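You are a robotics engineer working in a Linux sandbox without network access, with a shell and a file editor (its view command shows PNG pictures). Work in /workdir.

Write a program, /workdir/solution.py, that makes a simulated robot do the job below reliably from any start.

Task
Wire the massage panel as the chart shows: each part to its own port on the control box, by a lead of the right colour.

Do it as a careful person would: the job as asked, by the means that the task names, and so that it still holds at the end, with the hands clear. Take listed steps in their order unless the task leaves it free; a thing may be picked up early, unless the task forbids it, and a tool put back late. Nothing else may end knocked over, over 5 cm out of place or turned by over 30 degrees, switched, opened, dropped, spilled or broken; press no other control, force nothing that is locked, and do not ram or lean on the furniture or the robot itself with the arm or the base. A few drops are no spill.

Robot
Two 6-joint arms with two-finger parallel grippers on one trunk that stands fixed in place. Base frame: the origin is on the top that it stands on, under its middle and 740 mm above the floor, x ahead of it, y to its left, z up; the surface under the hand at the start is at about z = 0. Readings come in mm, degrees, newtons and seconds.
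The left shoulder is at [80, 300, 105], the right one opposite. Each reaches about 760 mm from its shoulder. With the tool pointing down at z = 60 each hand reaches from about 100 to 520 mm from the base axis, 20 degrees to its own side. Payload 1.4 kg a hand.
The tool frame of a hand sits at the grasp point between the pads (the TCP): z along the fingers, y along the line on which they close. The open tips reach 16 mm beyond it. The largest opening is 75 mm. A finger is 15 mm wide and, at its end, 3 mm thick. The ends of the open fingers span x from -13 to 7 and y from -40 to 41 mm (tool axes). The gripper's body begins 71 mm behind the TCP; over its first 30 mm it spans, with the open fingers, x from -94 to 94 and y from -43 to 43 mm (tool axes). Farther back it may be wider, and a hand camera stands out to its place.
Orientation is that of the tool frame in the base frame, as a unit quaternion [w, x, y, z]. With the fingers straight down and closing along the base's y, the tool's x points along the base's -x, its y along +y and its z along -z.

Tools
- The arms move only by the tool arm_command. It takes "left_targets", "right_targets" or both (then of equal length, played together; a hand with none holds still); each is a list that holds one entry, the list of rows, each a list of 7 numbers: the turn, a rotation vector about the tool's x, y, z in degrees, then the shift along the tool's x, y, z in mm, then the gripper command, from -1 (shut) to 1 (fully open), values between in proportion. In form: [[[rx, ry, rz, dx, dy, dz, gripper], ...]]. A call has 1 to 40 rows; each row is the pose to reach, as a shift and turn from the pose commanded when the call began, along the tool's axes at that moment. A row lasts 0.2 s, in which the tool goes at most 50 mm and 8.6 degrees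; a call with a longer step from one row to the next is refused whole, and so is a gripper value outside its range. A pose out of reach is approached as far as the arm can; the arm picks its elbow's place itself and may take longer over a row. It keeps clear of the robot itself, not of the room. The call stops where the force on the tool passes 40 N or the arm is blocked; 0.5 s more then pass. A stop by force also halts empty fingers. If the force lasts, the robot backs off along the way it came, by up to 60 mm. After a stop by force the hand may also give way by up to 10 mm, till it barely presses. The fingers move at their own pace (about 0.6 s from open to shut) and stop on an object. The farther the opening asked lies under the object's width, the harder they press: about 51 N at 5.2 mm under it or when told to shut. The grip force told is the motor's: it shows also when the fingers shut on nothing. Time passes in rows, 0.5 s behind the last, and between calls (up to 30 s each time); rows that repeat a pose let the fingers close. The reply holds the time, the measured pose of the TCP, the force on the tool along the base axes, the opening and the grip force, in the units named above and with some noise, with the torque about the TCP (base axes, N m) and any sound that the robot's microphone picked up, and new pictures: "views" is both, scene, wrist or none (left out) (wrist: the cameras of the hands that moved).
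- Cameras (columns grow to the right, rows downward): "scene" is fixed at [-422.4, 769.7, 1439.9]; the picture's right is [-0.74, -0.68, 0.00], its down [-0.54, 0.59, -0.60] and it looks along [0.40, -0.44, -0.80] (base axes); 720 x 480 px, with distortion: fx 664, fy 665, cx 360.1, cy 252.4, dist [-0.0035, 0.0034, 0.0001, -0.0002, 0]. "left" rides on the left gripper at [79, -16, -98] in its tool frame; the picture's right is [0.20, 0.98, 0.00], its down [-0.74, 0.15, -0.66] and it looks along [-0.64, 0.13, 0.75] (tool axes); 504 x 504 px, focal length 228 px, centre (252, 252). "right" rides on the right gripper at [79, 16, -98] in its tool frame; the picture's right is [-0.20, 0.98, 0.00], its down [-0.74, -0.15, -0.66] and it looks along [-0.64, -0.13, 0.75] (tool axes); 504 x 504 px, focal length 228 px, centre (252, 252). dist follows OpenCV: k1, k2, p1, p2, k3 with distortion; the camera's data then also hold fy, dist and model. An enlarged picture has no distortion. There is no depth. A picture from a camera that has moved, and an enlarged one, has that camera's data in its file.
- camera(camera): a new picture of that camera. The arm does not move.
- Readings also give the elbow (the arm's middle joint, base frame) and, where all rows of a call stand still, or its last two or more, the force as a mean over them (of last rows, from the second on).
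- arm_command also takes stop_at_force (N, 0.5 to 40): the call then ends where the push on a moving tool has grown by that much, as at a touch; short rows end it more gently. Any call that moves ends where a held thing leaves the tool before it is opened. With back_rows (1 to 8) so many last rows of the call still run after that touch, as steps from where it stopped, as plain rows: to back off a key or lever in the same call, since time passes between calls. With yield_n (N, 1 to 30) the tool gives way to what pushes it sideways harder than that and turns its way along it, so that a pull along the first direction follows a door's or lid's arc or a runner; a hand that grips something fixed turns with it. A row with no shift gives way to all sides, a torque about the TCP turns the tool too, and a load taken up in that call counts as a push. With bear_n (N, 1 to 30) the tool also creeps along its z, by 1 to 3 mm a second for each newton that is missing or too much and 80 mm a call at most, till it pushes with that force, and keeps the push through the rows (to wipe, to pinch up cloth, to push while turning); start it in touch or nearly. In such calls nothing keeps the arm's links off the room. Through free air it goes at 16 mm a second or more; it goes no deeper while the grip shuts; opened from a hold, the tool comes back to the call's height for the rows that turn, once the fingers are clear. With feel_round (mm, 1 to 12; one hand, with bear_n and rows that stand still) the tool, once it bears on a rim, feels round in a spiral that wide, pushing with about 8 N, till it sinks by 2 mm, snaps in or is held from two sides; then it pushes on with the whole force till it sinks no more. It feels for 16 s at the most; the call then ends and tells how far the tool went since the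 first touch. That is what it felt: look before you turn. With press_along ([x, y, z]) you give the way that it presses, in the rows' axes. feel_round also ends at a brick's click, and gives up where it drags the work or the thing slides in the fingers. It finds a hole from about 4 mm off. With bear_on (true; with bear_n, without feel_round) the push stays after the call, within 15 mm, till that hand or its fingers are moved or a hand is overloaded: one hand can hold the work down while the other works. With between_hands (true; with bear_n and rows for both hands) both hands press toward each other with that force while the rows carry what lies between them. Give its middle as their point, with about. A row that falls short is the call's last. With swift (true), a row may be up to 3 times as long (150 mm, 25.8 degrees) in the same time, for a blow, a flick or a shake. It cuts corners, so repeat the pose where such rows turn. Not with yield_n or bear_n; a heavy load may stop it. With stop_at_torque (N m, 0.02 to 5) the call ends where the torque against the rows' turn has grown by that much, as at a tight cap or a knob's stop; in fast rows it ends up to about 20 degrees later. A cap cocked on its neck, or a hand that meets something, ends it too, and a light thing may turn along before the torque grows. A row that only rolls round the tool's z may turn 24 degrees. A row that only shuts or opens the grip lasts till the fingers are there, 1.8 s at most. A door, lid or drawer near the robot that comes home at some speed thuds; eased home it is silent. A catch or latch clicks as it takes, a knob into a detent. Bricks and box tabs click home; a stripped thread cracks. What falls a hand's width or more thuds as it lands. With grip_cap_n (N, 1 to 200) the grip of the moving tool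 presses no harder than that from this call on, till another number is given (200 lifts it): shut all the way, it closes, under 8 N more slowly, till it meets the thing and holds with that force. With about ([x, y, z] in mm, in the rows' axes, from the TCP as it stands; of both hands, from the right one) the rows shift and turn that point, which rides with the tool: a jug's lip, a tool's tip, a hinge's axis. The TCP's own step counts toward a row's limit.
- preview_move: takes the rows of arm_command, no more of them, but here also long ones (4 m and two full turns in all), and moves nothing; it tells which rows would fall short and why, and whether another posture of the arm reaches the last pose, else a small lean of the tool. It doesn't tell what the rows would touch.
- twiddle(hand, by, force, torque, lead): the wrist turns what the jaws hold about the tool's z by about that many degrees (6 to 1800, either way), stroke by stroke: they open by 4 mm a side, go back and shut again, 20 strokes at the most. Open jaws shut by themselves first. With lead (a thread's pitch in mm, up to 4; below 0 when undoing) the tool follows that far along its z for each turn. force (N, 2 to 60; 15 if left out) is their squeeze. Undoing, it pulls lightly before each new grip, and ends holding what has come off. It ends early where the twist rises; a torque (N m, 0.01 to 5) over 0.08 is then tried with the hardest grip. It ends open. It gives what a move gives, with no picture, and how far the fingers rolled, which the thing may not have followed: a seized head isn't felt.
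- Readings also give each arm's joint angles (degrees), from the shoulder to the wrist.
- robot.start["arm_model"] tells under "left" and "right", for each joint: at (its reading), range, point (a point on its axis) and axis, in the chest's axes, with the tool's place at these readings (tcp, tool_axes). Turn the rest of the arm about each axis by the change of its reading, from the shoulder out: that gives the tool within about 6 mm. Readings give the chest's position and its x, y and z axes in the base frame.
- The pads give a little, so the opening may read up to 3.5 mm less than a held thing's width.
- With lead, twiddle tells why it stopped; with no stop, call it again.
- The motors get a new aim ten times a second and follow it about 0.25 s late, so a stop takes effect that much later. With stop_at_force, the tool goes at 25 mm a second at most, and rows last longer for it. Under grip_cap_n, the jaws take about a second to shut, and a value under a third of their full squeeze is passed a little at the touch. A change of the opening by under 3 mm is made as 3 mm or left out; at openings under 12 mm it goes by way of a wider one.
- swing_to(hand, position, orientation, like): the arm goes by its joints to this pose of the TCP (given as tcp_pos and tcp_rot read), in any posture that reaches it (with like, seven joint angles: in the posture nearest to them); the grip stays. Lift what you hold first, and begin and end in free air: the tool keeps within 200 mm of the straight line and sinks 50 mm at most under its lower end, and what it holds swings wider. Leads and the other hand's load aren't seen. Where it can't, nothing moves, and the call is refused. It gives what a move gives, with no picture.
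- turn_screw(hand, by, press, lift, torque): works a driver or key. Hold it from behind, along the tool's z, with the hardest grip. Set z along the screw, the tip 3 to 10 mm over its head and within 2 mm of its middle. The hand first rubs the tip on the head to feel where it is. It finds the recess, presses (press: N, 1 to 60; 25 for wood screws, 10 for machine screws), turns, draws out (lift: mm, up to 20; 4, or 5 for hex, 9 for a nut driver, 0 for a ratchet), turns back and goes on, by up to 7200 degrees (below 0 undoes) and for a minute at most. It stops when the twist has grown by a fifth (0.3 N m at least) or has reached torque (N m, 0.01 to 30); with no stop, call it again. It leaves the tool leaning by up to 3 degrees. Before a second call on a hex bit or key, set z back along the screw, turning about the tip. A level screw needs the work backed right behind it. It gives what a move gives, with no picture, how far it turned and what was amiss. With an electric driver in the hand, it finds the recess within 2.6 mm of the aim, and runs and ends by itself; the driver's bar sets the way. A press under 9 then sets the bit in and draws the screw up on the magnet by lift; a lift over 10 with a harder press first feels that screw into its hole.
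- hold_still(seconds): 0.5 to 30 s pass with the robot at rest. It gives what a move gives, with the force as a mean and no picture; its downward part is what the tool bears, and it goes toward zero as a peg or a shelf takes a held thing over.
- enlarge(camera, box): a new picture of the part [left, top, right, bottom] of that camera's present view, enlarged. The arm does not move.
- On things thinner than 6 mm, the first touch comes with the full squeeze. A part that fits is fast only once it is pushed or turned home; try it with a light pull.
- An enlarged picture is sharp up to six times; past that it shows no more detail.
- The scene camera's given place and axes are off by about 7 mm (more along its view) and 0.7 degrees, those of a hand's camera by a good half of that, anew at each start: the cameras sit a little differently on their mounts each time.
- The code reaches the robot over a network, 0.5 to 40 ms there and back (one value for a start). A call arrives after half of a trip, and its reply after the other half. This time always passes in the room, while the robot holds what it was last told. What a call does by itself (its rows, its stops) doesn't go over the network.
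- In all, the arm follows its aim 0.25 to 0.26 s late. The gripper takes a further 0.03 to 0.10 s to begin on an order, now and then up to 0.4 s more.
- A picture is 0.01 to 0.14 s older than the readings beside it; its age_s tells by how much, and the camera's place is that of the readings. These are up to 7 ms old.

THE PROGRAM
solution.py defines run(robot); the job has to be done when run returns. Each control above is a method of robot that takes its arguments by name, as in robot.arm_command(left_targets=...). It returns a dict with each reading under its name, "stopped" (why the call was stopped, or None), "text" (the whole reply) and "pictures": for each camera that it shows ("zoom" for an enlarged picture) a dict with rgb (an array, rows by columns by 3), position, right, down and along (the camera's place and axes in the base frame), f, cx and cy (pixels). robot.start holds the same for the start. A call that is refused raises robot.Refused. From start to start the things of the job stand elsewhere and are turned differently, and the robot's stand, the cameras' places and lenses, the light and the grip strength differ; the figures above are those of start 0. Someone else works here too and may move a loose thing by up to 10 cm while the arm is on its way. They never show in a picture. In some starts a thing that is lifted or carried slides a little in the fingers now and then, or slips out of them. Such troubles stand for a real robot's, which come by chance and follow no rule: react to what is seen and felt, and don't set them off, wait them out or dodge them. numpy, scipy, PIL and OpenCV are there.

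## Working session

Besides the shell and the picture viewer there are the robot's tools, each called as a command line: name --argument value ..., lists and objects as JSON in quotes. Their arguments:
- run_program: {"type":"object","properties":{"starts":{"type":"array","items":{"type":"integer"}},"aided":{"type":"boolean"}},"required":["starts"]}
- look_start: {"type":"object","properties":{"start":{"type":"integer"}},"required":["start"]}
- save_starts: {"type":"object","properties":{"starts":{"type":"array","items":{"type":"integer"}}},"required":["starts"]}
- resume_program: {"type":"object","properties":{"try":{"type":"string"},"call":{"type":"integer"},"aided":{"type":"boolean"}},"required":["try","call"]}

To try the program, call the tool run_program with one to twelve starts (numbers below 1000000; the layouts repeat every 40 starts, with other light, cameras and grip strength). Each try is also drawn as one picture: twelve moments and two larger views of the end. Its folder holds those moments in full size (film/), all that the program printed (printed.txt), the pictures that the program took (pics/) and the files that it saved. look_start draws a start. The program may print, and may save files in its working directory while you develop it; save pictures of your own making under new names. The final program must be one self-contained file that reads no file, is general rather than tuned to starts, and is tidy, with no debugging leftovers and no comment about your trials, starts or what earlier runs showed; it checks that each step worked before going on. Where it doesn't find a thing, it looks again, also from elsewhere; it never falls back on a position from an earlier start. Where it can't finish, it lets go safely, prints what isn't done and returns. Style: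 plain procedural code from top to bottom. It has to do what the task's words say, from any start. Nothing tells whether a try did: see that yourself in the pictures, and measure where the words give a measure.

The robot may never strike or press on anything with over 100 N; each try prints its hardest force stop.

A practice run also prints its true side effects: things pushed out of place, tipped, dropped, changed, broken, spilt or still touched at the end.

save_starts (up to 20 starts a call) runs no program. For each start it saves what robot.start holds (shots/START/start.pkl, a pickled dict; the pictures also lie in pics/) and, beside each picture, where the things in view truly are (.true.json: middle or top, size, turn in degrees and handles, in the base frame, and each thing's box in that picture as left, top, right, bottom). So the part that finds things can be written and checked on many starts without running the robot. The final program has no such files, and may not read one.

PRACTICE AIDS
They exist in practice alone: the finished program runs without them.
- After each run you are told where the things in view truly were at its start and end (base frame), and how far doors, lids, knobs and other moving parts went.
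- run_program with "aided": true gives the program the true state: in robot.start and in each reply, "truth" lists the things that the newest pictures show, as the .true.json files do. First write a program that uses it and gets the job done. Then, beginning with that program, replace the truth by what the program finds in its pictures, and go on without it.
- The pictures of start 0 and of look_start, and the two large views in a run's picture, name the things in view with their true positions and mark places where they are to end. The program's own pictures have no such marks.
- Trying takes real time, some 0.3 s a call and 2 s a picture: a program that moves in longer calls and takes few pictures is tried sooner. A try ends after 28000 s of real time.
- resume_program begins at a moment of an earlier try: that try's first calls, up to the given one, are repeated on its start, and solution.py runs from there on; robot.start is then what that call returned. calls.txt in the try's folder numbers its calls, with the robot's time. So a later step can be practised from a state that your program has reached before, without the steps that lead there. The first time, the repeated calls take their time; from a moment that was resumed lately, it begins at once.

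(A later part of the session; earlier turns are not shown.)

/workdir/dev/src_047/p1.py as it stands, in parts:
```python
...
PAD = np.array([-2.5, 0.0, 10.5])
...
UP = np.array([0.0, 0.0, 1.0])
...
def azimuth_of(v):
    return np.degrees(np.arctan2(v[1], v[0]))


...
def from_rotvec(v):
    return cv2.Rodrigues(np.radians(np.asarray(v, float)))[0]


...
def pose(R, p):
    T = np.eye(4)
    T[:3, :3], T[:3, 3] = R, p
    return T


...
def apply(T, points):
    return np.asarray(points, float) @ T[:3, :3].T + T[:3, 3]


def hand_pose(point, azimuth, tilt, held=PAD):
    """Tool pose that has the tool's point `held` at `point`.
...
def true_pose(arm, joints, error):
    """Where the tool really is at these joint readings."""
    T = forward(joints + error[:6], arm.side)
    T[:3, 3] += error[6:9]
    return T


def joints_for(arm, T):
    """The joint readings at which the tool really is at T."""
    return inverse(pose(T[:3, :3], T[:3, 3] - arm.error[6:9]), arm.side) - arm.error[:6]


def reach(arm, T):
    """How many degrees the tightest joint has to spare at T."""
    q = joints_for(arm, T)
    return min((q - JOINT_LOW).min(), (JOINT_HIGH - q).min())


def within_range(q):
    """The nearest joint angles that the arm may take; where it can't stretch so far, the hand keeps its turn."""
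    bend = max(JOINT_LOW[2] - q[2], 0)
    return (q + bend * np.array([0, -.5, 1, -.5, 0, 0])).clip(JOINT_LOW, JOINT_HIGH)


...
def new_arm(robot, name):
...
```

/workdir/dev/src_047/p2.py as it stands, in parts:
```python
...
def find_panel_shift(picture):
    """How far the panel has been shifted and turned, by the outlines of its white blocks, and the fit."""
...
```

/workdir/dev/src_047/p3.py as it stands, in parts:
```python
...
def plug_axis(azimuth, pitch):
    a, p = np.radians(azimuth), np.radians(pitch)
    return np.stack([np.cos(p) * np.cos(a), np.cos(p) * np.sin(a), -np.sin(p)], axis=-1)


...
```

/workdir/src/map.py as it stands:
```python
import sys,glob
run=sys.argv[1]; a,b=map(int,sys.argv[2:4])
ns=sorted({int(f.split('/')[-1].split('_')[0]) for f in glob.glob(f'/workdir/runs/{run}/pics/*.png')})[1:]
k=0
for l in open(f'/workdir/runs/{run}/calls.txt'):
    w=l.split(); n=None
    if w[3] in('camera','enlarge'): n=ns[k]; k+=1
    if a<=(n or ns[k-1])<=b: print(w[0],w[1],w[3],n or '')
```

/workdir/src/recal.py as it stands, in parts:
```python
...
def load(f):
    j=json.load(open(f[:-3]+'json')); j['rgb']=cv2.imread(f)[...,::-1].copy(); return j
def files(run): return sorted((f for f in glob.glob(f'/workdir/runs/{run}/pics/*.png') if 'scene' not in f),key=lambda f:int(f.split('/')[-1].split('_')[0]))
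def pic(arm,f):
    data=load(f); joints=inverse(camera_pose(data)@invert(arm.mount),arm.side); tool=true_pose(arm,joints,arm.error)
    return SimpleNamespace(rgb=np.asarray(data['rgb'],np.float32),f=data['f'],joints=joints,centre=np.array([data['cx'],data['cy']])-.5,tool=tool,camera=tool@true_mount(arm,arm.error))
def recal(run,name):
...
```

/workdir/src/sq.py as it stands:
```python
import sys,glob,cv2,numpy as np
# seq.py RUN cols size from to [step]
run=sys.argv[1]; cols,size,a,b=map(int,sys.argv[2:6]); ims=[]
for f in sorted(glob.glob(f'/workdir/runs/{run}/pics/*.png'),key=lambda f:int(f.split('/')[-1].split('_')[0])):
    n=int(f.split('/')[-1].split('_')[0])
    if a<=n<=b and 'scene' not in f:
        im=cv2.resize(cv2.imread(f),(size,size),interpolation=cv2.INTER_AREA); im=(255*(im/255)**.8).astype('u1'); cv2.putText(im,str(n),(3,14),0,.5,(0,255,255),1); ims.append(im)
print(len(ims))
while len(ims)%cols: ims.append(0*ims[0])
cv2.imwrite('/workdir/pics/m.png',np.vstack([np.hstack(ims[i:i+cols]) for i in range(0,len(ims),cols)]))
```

```bash
cd /workdir/src; r=$(ls -t ../runs | head -1); cat ../runs/$r/printed.txt; python3 sq.py $r 7 260 0 5000
```

```text
110.12093130963193 22.0 3.0000000000000107
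None clicked True shut (2.0, 2.9, 20.0, 2.6, 1.91) [[391.0, 371.0, 49.0]]
  open (3.2, 4.4, 23.0, 2.2, 1.94) [[391.0, 370.0, 49.0]]
  wide (3.4, 4.4, 22.0, 2.2, 1.9) [[391.0, 370.0, 49.0]]
  out 22.0 2.4000000000000092
None clicked True shut (-6.8, 0.1, 33.0, 4.0, 1.85) [[392.0, 370.0, 47.0]]
  open (1.6, 2.3, 19.0, 1.8, 1.84) [[392.0, 370.0, 47.0]]
  wide (-4.5, 0.4, 32.0, 3.8, 1.82) [[392.0, 370.0, 47.0]]
  out 22.0 2.000000000000009
((0, 10, -10, 0), 4) clicked True shut (-5.4, -0.2, 32.0, 3.8, 1.86) [[392.0, 370.0, 47.0]]
  open (1.4, 1.7, 19.0, 2.0, 1.8) [[392.0, 370.0, 47.0]]
  wide (0.2, 1.7, 20.0, 2.2, 1.86) [[392.0, 370.0, 47.0]]
  out 23.0 2.000000000000009
34
```

```bash
cd /workdir; cp dev/final_047.py solution.py; ls runs/053_start223/pics/*.png | xargs -n1 basename | tr '\n' ' '
```

```text
882_zoom.png 883_zoom.png 886_zoom.png 889_zoom.png 892_zoom.png 896_zoom.png 897_left.png 899_zoom.png 900_left.png 902_zoom.png 903_left.png 906_zoom.png 909_zoom.png 912_zoom.png 915_zoom.png 916_left.png 918_zoom.png 919_left.png 921_zoom.png 922_left.png 925_zoom.png 928_zoom.png 930_zoom.png 933_zoom.png 935_zoom.png 938_zoom.png 941_zoom.png 944_zoom.png 945_left.png 947_zoom.png 948_left.png 950_zoom.png 951_left.png 954_zoom.png 
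```

View /workdir/pics/m.png

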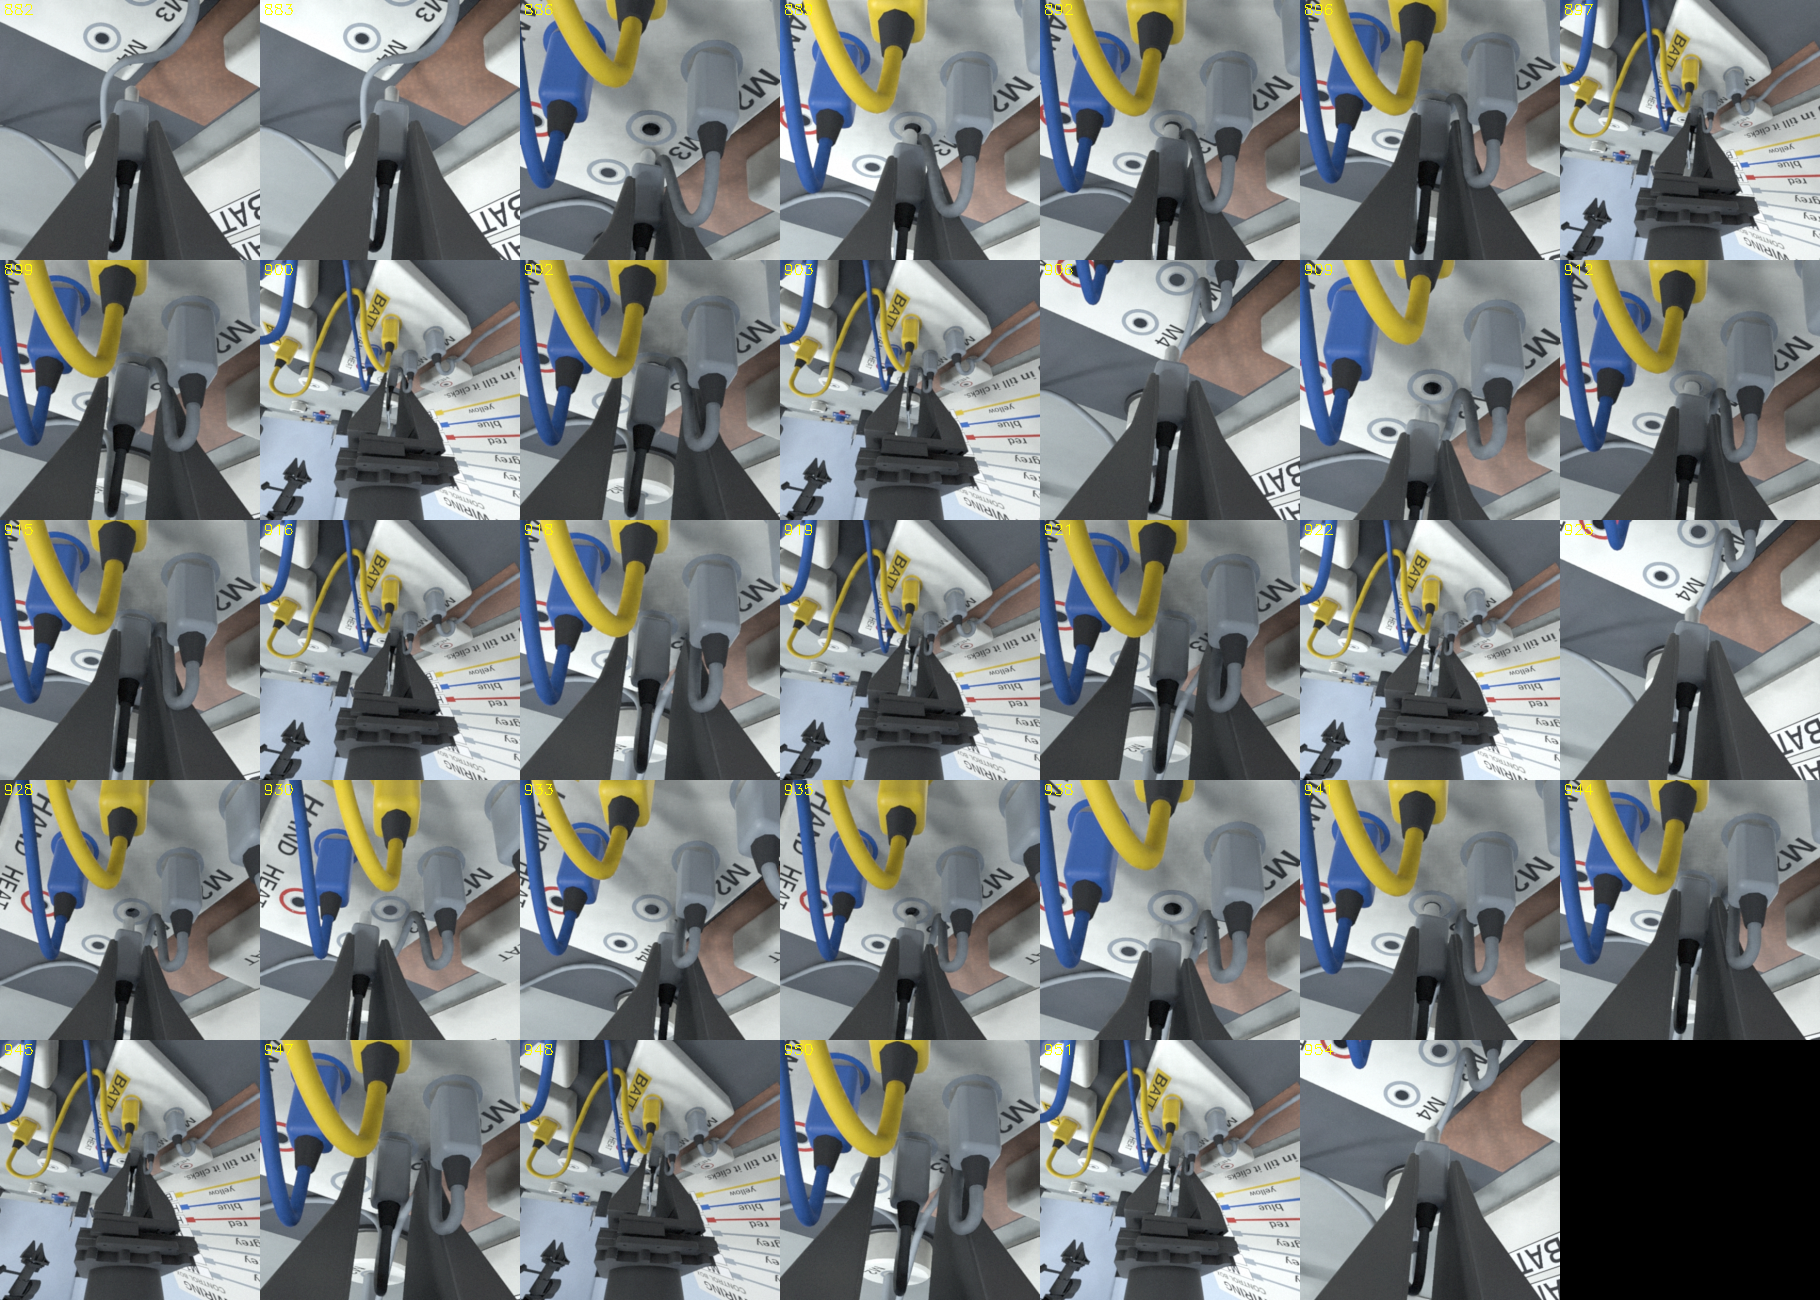

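```bash
cd /workdir/src && python3 sq.py 049_start215 8 200 436 545; cp ../pics/m.png ../pics/m1.png; sed -i 's/C={15:(416,68).*/C=json.load(open("centres.json"))[str(st)]/' m1lay.py m3lay.py; python3 m1lay.py -10 -179 $(cd ../runs; ls -d 047* 049* | grep -v "219\|223"); python3 -c "
import cv2; im=cv2.imread('/workdir/pics/m.png'); cv2.imwrite('/workdir/pics/m.png',cv2.resize(im,None,fx=.75,fy=.75,interpolation=cv2.INTER_AREA))"
```

```text
24
```

View /workdir/pics/m1.png

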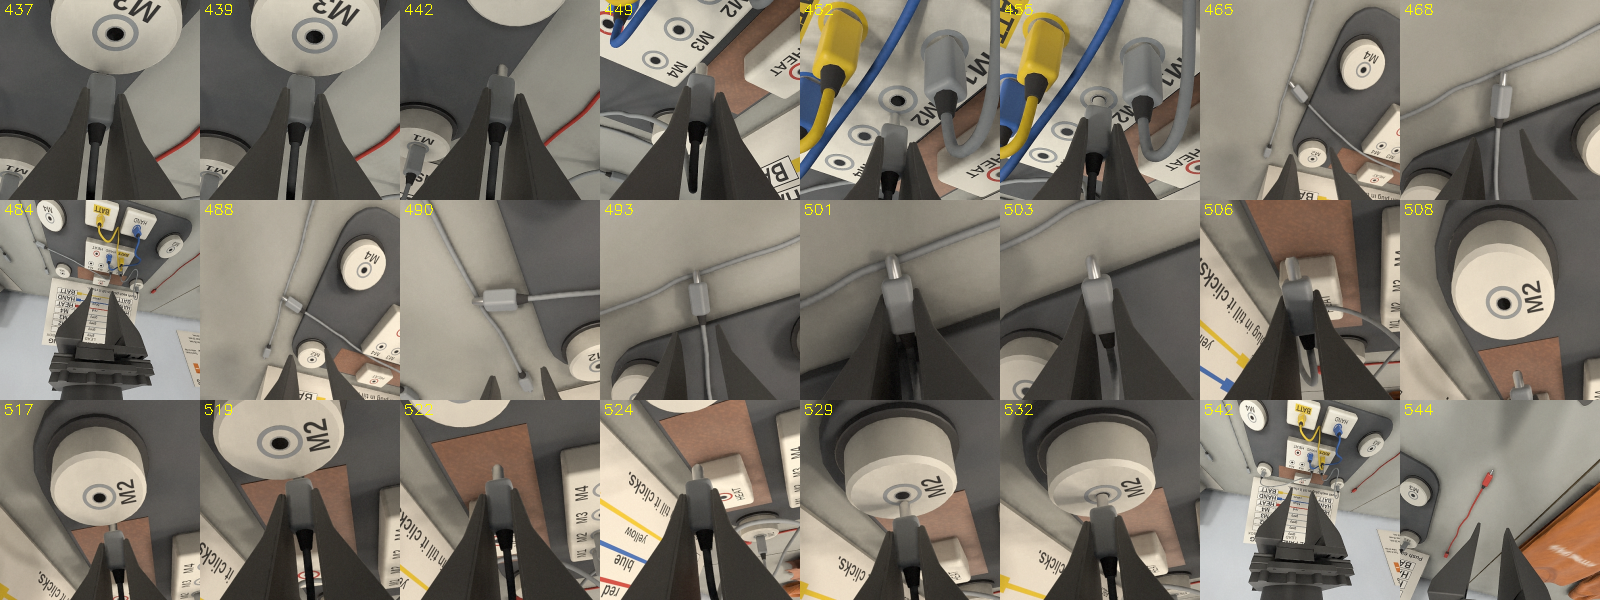

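View /workdir/pics/m.png

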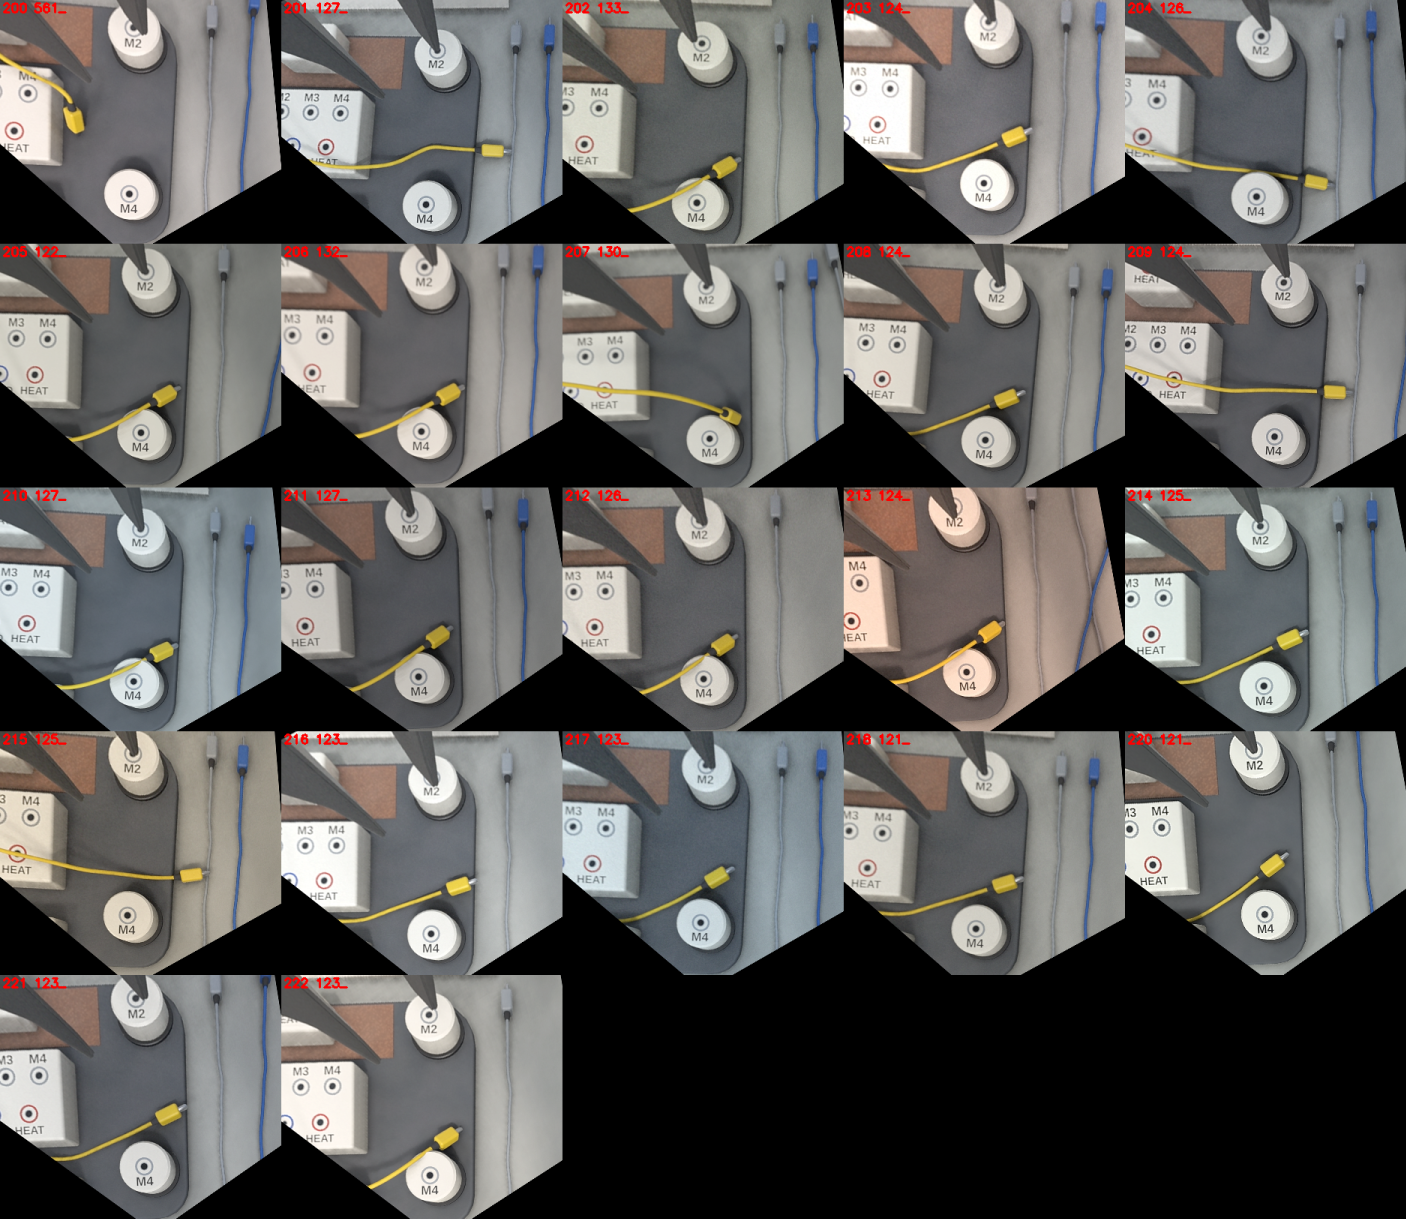

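```bash
cd /workdir/src && python3 map.py 049_start215 465 501 | awk '{printf "%s:%s:%s%s  ", $1,$2,substr($3,1,3),$4}'; echo; cat ../runs/047_start206/printed.txt ../runs/047_start201/printed.txt; grep -h -B8 "STOP.*limit" ../runs/04[0-6]*/notes.txt 2>/dev/null | cut -c1-170 | tail -42; python3 - <<'E'
exec(open('/workdir/src/recal.py').read().split("if __name__")[0])
start=pickle.load(open('/workdir/shots/15/start.pkl','rb')); arm=new_arm(SimpleNamespace(start=start),'right'); arm.error[6:8]=-416,-68
for n in (468,493,501):
    p=pic(arm,f'/workdir/runs/049_start215/pics/{n}_zoom.png'); T=p.tool
    print(n,apply(T,PAD),azimuth_of(np.cross(UP,T[:3,1])),-np.degrees(np.arcsin(T[2,0])),p.joints)
E
```

```text
419:587.8:enl465  420:592.4:arm  421:592.4:enl468  422:594.0:arm  423:594.8:arm  424:595.5:arm  425:597.2:arm  426:598.0:arm  427:599.3:arm  428:600.4:arm  429:603.6:arm  430:605.0:arm  431:606.6:arm  432:609.1:arm  433:613.6:arm  434:614.8:arm  435:615.7:arm  436:619.2:arm  437:619.2:cam484  438:623.6:arm  439:626.7:arm  440:626.7:enl488  441:630.6:arm  442:630.6:enl490  443:636.4:arm  444:638.1:arm  445:638.1:enl493  446:639.9:arm  447:640.7:arm  448:641.4:arm  449:642.1:arm  450:643.9:arm  451:644.6:arm  452:645.9:arm  453:645.9:enl501  454:647.4:arm  
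M2: stopped in row 13 (right hand): the force on the tool passed its limit at 44 N (the readings are from after the stop); the commanded pose is now the measured one.
All seven parts are wired.
All seven parts are wired.
468 [  -9.26 -180.99   51.76] -104.30297080190668 -7.127528351660114 [ 34.99  39.72  66.83  77.6   -6.13 -40.36]
493 [   7.56 -182.3    52.6 ] -101.45041855003166 -12.48350200474159 [ 35.46  47.03  55.7   84.62 -10.51 -42.11]
501 [   4.21 -193.09    7.55] -104.36178418505905 -7.468867167150856 [ 32.77  42.51  72.31  69.35  -6.51 -42.5 ]
```

```bash
cd /workdir/src && python3 - <<'E'
exec(open('/workdir/src/off.py').read())
arm=SimpleNamespace(side=-1,error=np.r_[np.zeros(6),-416,-68,np.zeros(7)])
P=np.array([-10,-192,8.]); az=-104
for tilt in (-15,-10,-5):
  level=hand_pose(P,az,tilt)
  for a in (0,22,-22,15,-15,10,-10):
    R=from_rotvec(a*plug_axis(az,10))@level[:3,:3]; T=pose(R,P-R@PAD); q=joints_for(arm,T)
    G=true_pose(arm,within_range(q),arm.error); print(tilt,a,q.round(0),round(reach(arm,T),1),(apply(G,PAD)-P).round(0))
E
grep -n "within_range\|settle(\|move(arm" p4.py p3.py p2.py | cut -c1-150
```

```text
-15 0 [ 35.  48.  66.  78. -10. -40.] 9.9 [-0.  0. -0.]
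-15 22 [ 41.  38.  85.  59. -26. -28.] 29.1 [ 0. -0. -0.]
-15 -22 [ 31.  70.  26. 109.   3. -53.] -20.8 [ 42.  25. -27.]
-15 15 [ 39.  40.  80.  64. -20. -32.] 23.6 [ 0.  0. -0.]
-15 -15 [ 32.  60.  45.  96.  -1. -48.] -7.9 [ 27.  17. -14.]
-15 10 [ 38.  42.  76.  69. -17. -34.] 19.3 [ 0.  0. -0.]
-15 -10 [ 33.  55.  53.  89.  -4. -46.] -1.2 [ 4.  3. -2.]
-10 0 [ 34.  43.  72.  72.  -7. -42.] 15.5 [ 0.  0. -0.]
-10 22 [ 40.  33.  91.  52. -23. -31.] 35.8 [-0. -0. -0.]
-10 -22 [ 29.  63.  38. 101.   6. -54.] -13.1 [ 45.  25. -21.]
-10 15 [ 38.  35.  86.  58. -18. -34.] 29.8 [ 0.  0. -0.]
-10 -15 [ 31.  55.  52.  90.   2. -50.] -2.2 [ 8.  4. -4.]
-10 10 [ 37.  38.  82.  63. -14. -36.] 25.3 [0. 0. 0.]
-10 -10 [ 32.  51.  60.  84.  -0. -47.] 4.3 [ 0.  0. -0.]
-5 0 [ 33.  39.  78.  67.  -3. -43.] 20.9 [ 0.  0. -0.]
-5 22 [ 39.  28.  97.  46. -20. -33.] 42.2 [ 0.  0. -0.]
-5 -22 [ 28.  58.  46.  95.  10. -55.] -7.2 [ 26.  14. -12.]
-5 15 [ 37.  31.  92.  52. -15. -36.] 35.8 [-0.  0.  0.]
-5 -15 [ 29.  51.  58.  85.   6. -51.] 3.0 [ 0.  0. -0.]
-5 10 [ 36.  33.  87.  57. -11. -38.] 31.1 [ 0.  0. -0.]
-5 -10 [ 30.  46.  66.  79.   3. -48.] 9.4 [ 0.  0. -0.]
p4.py:311:    settle(arm, hand_pose(grip.point + 13 * UP, grip.azimuth, grip.tilt))
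p4.py:327:            settle(arm, hand_pose(point + 13 * UP, grip.azimuth, grip.tilt))
p4.py:328:        move(arm, hand_pose(point - 2.5 * UP, grip.azimuth, grip.tilt), step=3, stop_at_force=26)
p4.py:347:    move(arm, level)
p4.py:353:            move(arm, T, step=3)
p4.py:371:        move(arm, hand_pose(at_height(grip.point, stance(arm)[0][2] + 3), grip.azimuth, grip.tilt), step=3)
p4.py:455:            move(arm, hand_pose(goal, azimuth, hand_tilt), step=3)
p4.py:473:    move(arm, hand_pose(start[0] + 30 * UP, *start[1:]))
p4.py:474:    settle(arm, hand_pose(*start), 2)
p4.py:488:    move(arm, *(hand_pose(at_height(pads - 16 * inward, z), azimuth, tilt) for z in (pads[2], SOCKET_TOP + 52)),
p4.py:530:    settle(arm, tip_at(aim + 21 * UP), 1.5, 10)
p4.py:533:        move(arm, tip_at(above - 5 * heading(azimuth + 30)), tip_at(above - 3 * UP), tip_at(aim), step=2.5)
p4.py:547:        move(arm, tip_at(aim + 11 * UP), step=4)
p4.py:629:    settle(arm, hand_pose(point + 3 * UP, azimuth, tilt))
```

```bash
cd /workdir/src && python3 - <<'E'
import glob,re
rows=[]
for f in sorted(glob.glob('/workdir/runs/0[34]*/notes.txt')):
    v=[float(l.split()[-1]) for l in open(f) if re.match(r'\d+ panel ',l)]
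    if len(v)>3: rows.append((f.split('/')[-2],v[0],min(v),min(v)/v[0]))
print(len(rows)); print(sorted(rows,key=lambda r:r[2])[:6]); print(sorted(rows,key=lambda r:r[3])[:4])
E
python3 - <<'E'
exec(open('/workdir/src/recal.py').read().split("if __name__")[0])
arm=pickle.load(open('/workdir/dev/arm_049_start216_left.pkl','rb'))
for f in [f for f in files('049_start216') if f.endswith('left.png')][8:34]:
    p=pic(arm,f); x,fit=find_panel_shift(p); print(f.split('/')[-1][:4],x.round(0),round(fit,2),end=' | ')
print()
for run in ('049_start223',):
  arm=pickle.load(open(f'/workdir/dev/arm_{run}_left.pkl','rb'))
  for f in [f for f in files(run) if f.endswith('left.png')][9:]:
    p=pic(arm,f); x,fit=find_panel_shift(p); print(f.split('/')[-1][:4],x.round(0),round(fit,2),end=' | ')
E
sed -n '/__main__/,$p' lay.py
```

```text
83
[('034_start143', 0.66, 0.25, 0.3787878787878788), ('038_start22', 0.62, 0.48, 0.7741935483870968), ('031_start12', 0.6, 0.49, 0.8166666666666667), ('030_start12', 0.6, 0.5, 0.8333333333333334), ('038_start12', 0.61, 0.5, 0.819672131147541), ('039_start16', 0.61, 0.5, 0.819672131147541)]
[('034_start143', 0.66, 0.25, 0.3787878787878788), ('038_start28', 0.67, 0.51, 0.7611940298507462), ('039_start45', 0.67, 0.51, 0.7611940298507462), ('038_start42', 0.68, 0.52, 0.7647058823529411)]
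021_ [0. 0. 0.] 0.55 | 058_ [2. 0. 0.] 0.64 | 176_ [2. 1. 0.] 0.62 | 286_ [ 1. -1.  0.] 0.62 | 397_ [2. 0. 0.] 0.58 | 511_ [2. 1. 0.] 0.56 | 591_ [3. 0. 0.] 0.56 | 612_ [2. 0. 0.] 0.53 | 650_ [-4. 16.  3.] 0.56 | 652_ [-4. 17.  3.] 0.54 | 654_ [-4. 17.  3.] 0.62 | 678_ [-4. 16.  3.] 0.58 | 732_ [-4. 16.  3.] 0.57 | 836_ [-4. 16.  3.] 0.54 | 945_ [-4. 17.  3.] 0.54 | 1005 [-114.   -4.  -22.] 0.14 | 1181 [ 92. 106.  27.] 0.11 | 1222 [-106.   99.   11.] 0.14 | 1234 [-109.   98.   12.] 0.14 | 1236 [-111.   96.   13.] 0.14 | 1249 [-107.   98.   11.] 0.14 | 1261 [-109.   98.   12.] 0.14 | 1263 [-111.   96.   13.] 0.13 | 1426 [-109.   98.   12.] 0.14 | 1602 [-113.   93.   14.] 0.14 | 1604 [-19. 108.   9.] 0.08 | 
029_ [-1. -0. -0.] 0.56 | 040_ [ 1. -1. -0.] 0.67 | 170_ [ 0. -1.  0.] 0.67 | 283_ [ 0. -1. -0.] 0.67 | 348_ [ 0. -1. -0.] 0.68 | 453_ [0. 0. 0.] 0.66 | 531_ [-0.  0.  0.] 0.66 | 583_ [0. 0. 0.] 0.68 | 605_ [ 0. -1. -0.] 0.67 | 732_ [ 0. -0.  0.] 0.66 | 836_ [ 0. -0.  0.] 0.63 | 951_ [ 0. -1. -0.] 0.63 | 1097 [-0.  0.  0.] 0.62 | 1211 [ 0. -1.  0.] 0.59 | 1346 [ 0. -0.  0.] 0.57 | if __name__=='__main__':
    import time
    for c in ((381,33),(416,68),(416,-3),(381,386)):
        job=fakejob(c); print('PANEL',c)
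        for name,(col,port,sock) in WIRING.items():
            t0=time.time(); lead=SimpleNamespace(port=port,socket=sock); P=[p for p in (plan_first_end(job,a,lead) for a in job.arms) if p]
            W=[plan_wall(job,w.arm,w.tilt,np.array([-180,260*w.arm.side,40]),180) for w in P]; print('      ',[(w[0][:2].round().tolist(),w[1]) for w in W]); job.seated[port]=1; p=min(P,key=lambda p:p.cost); q=plan_second_end(job,SimpleNamespace(centre=p.spot+10*UP,azimuth=90*np.sign(p.spot[1]),pitch=40),port,sock); job.seated[sock]=1
            print('  ',name,[(w.arm.name[0],int(w.spot[1]),w.azimuth,w.tilt,int(w.cost)) for w in P],'then',q.arm.name[0],q.wall[0][:2].round(),q.wall[1],round(q.azimuth),q.tilt,'%.1fs'%(time.time()-t0))
```

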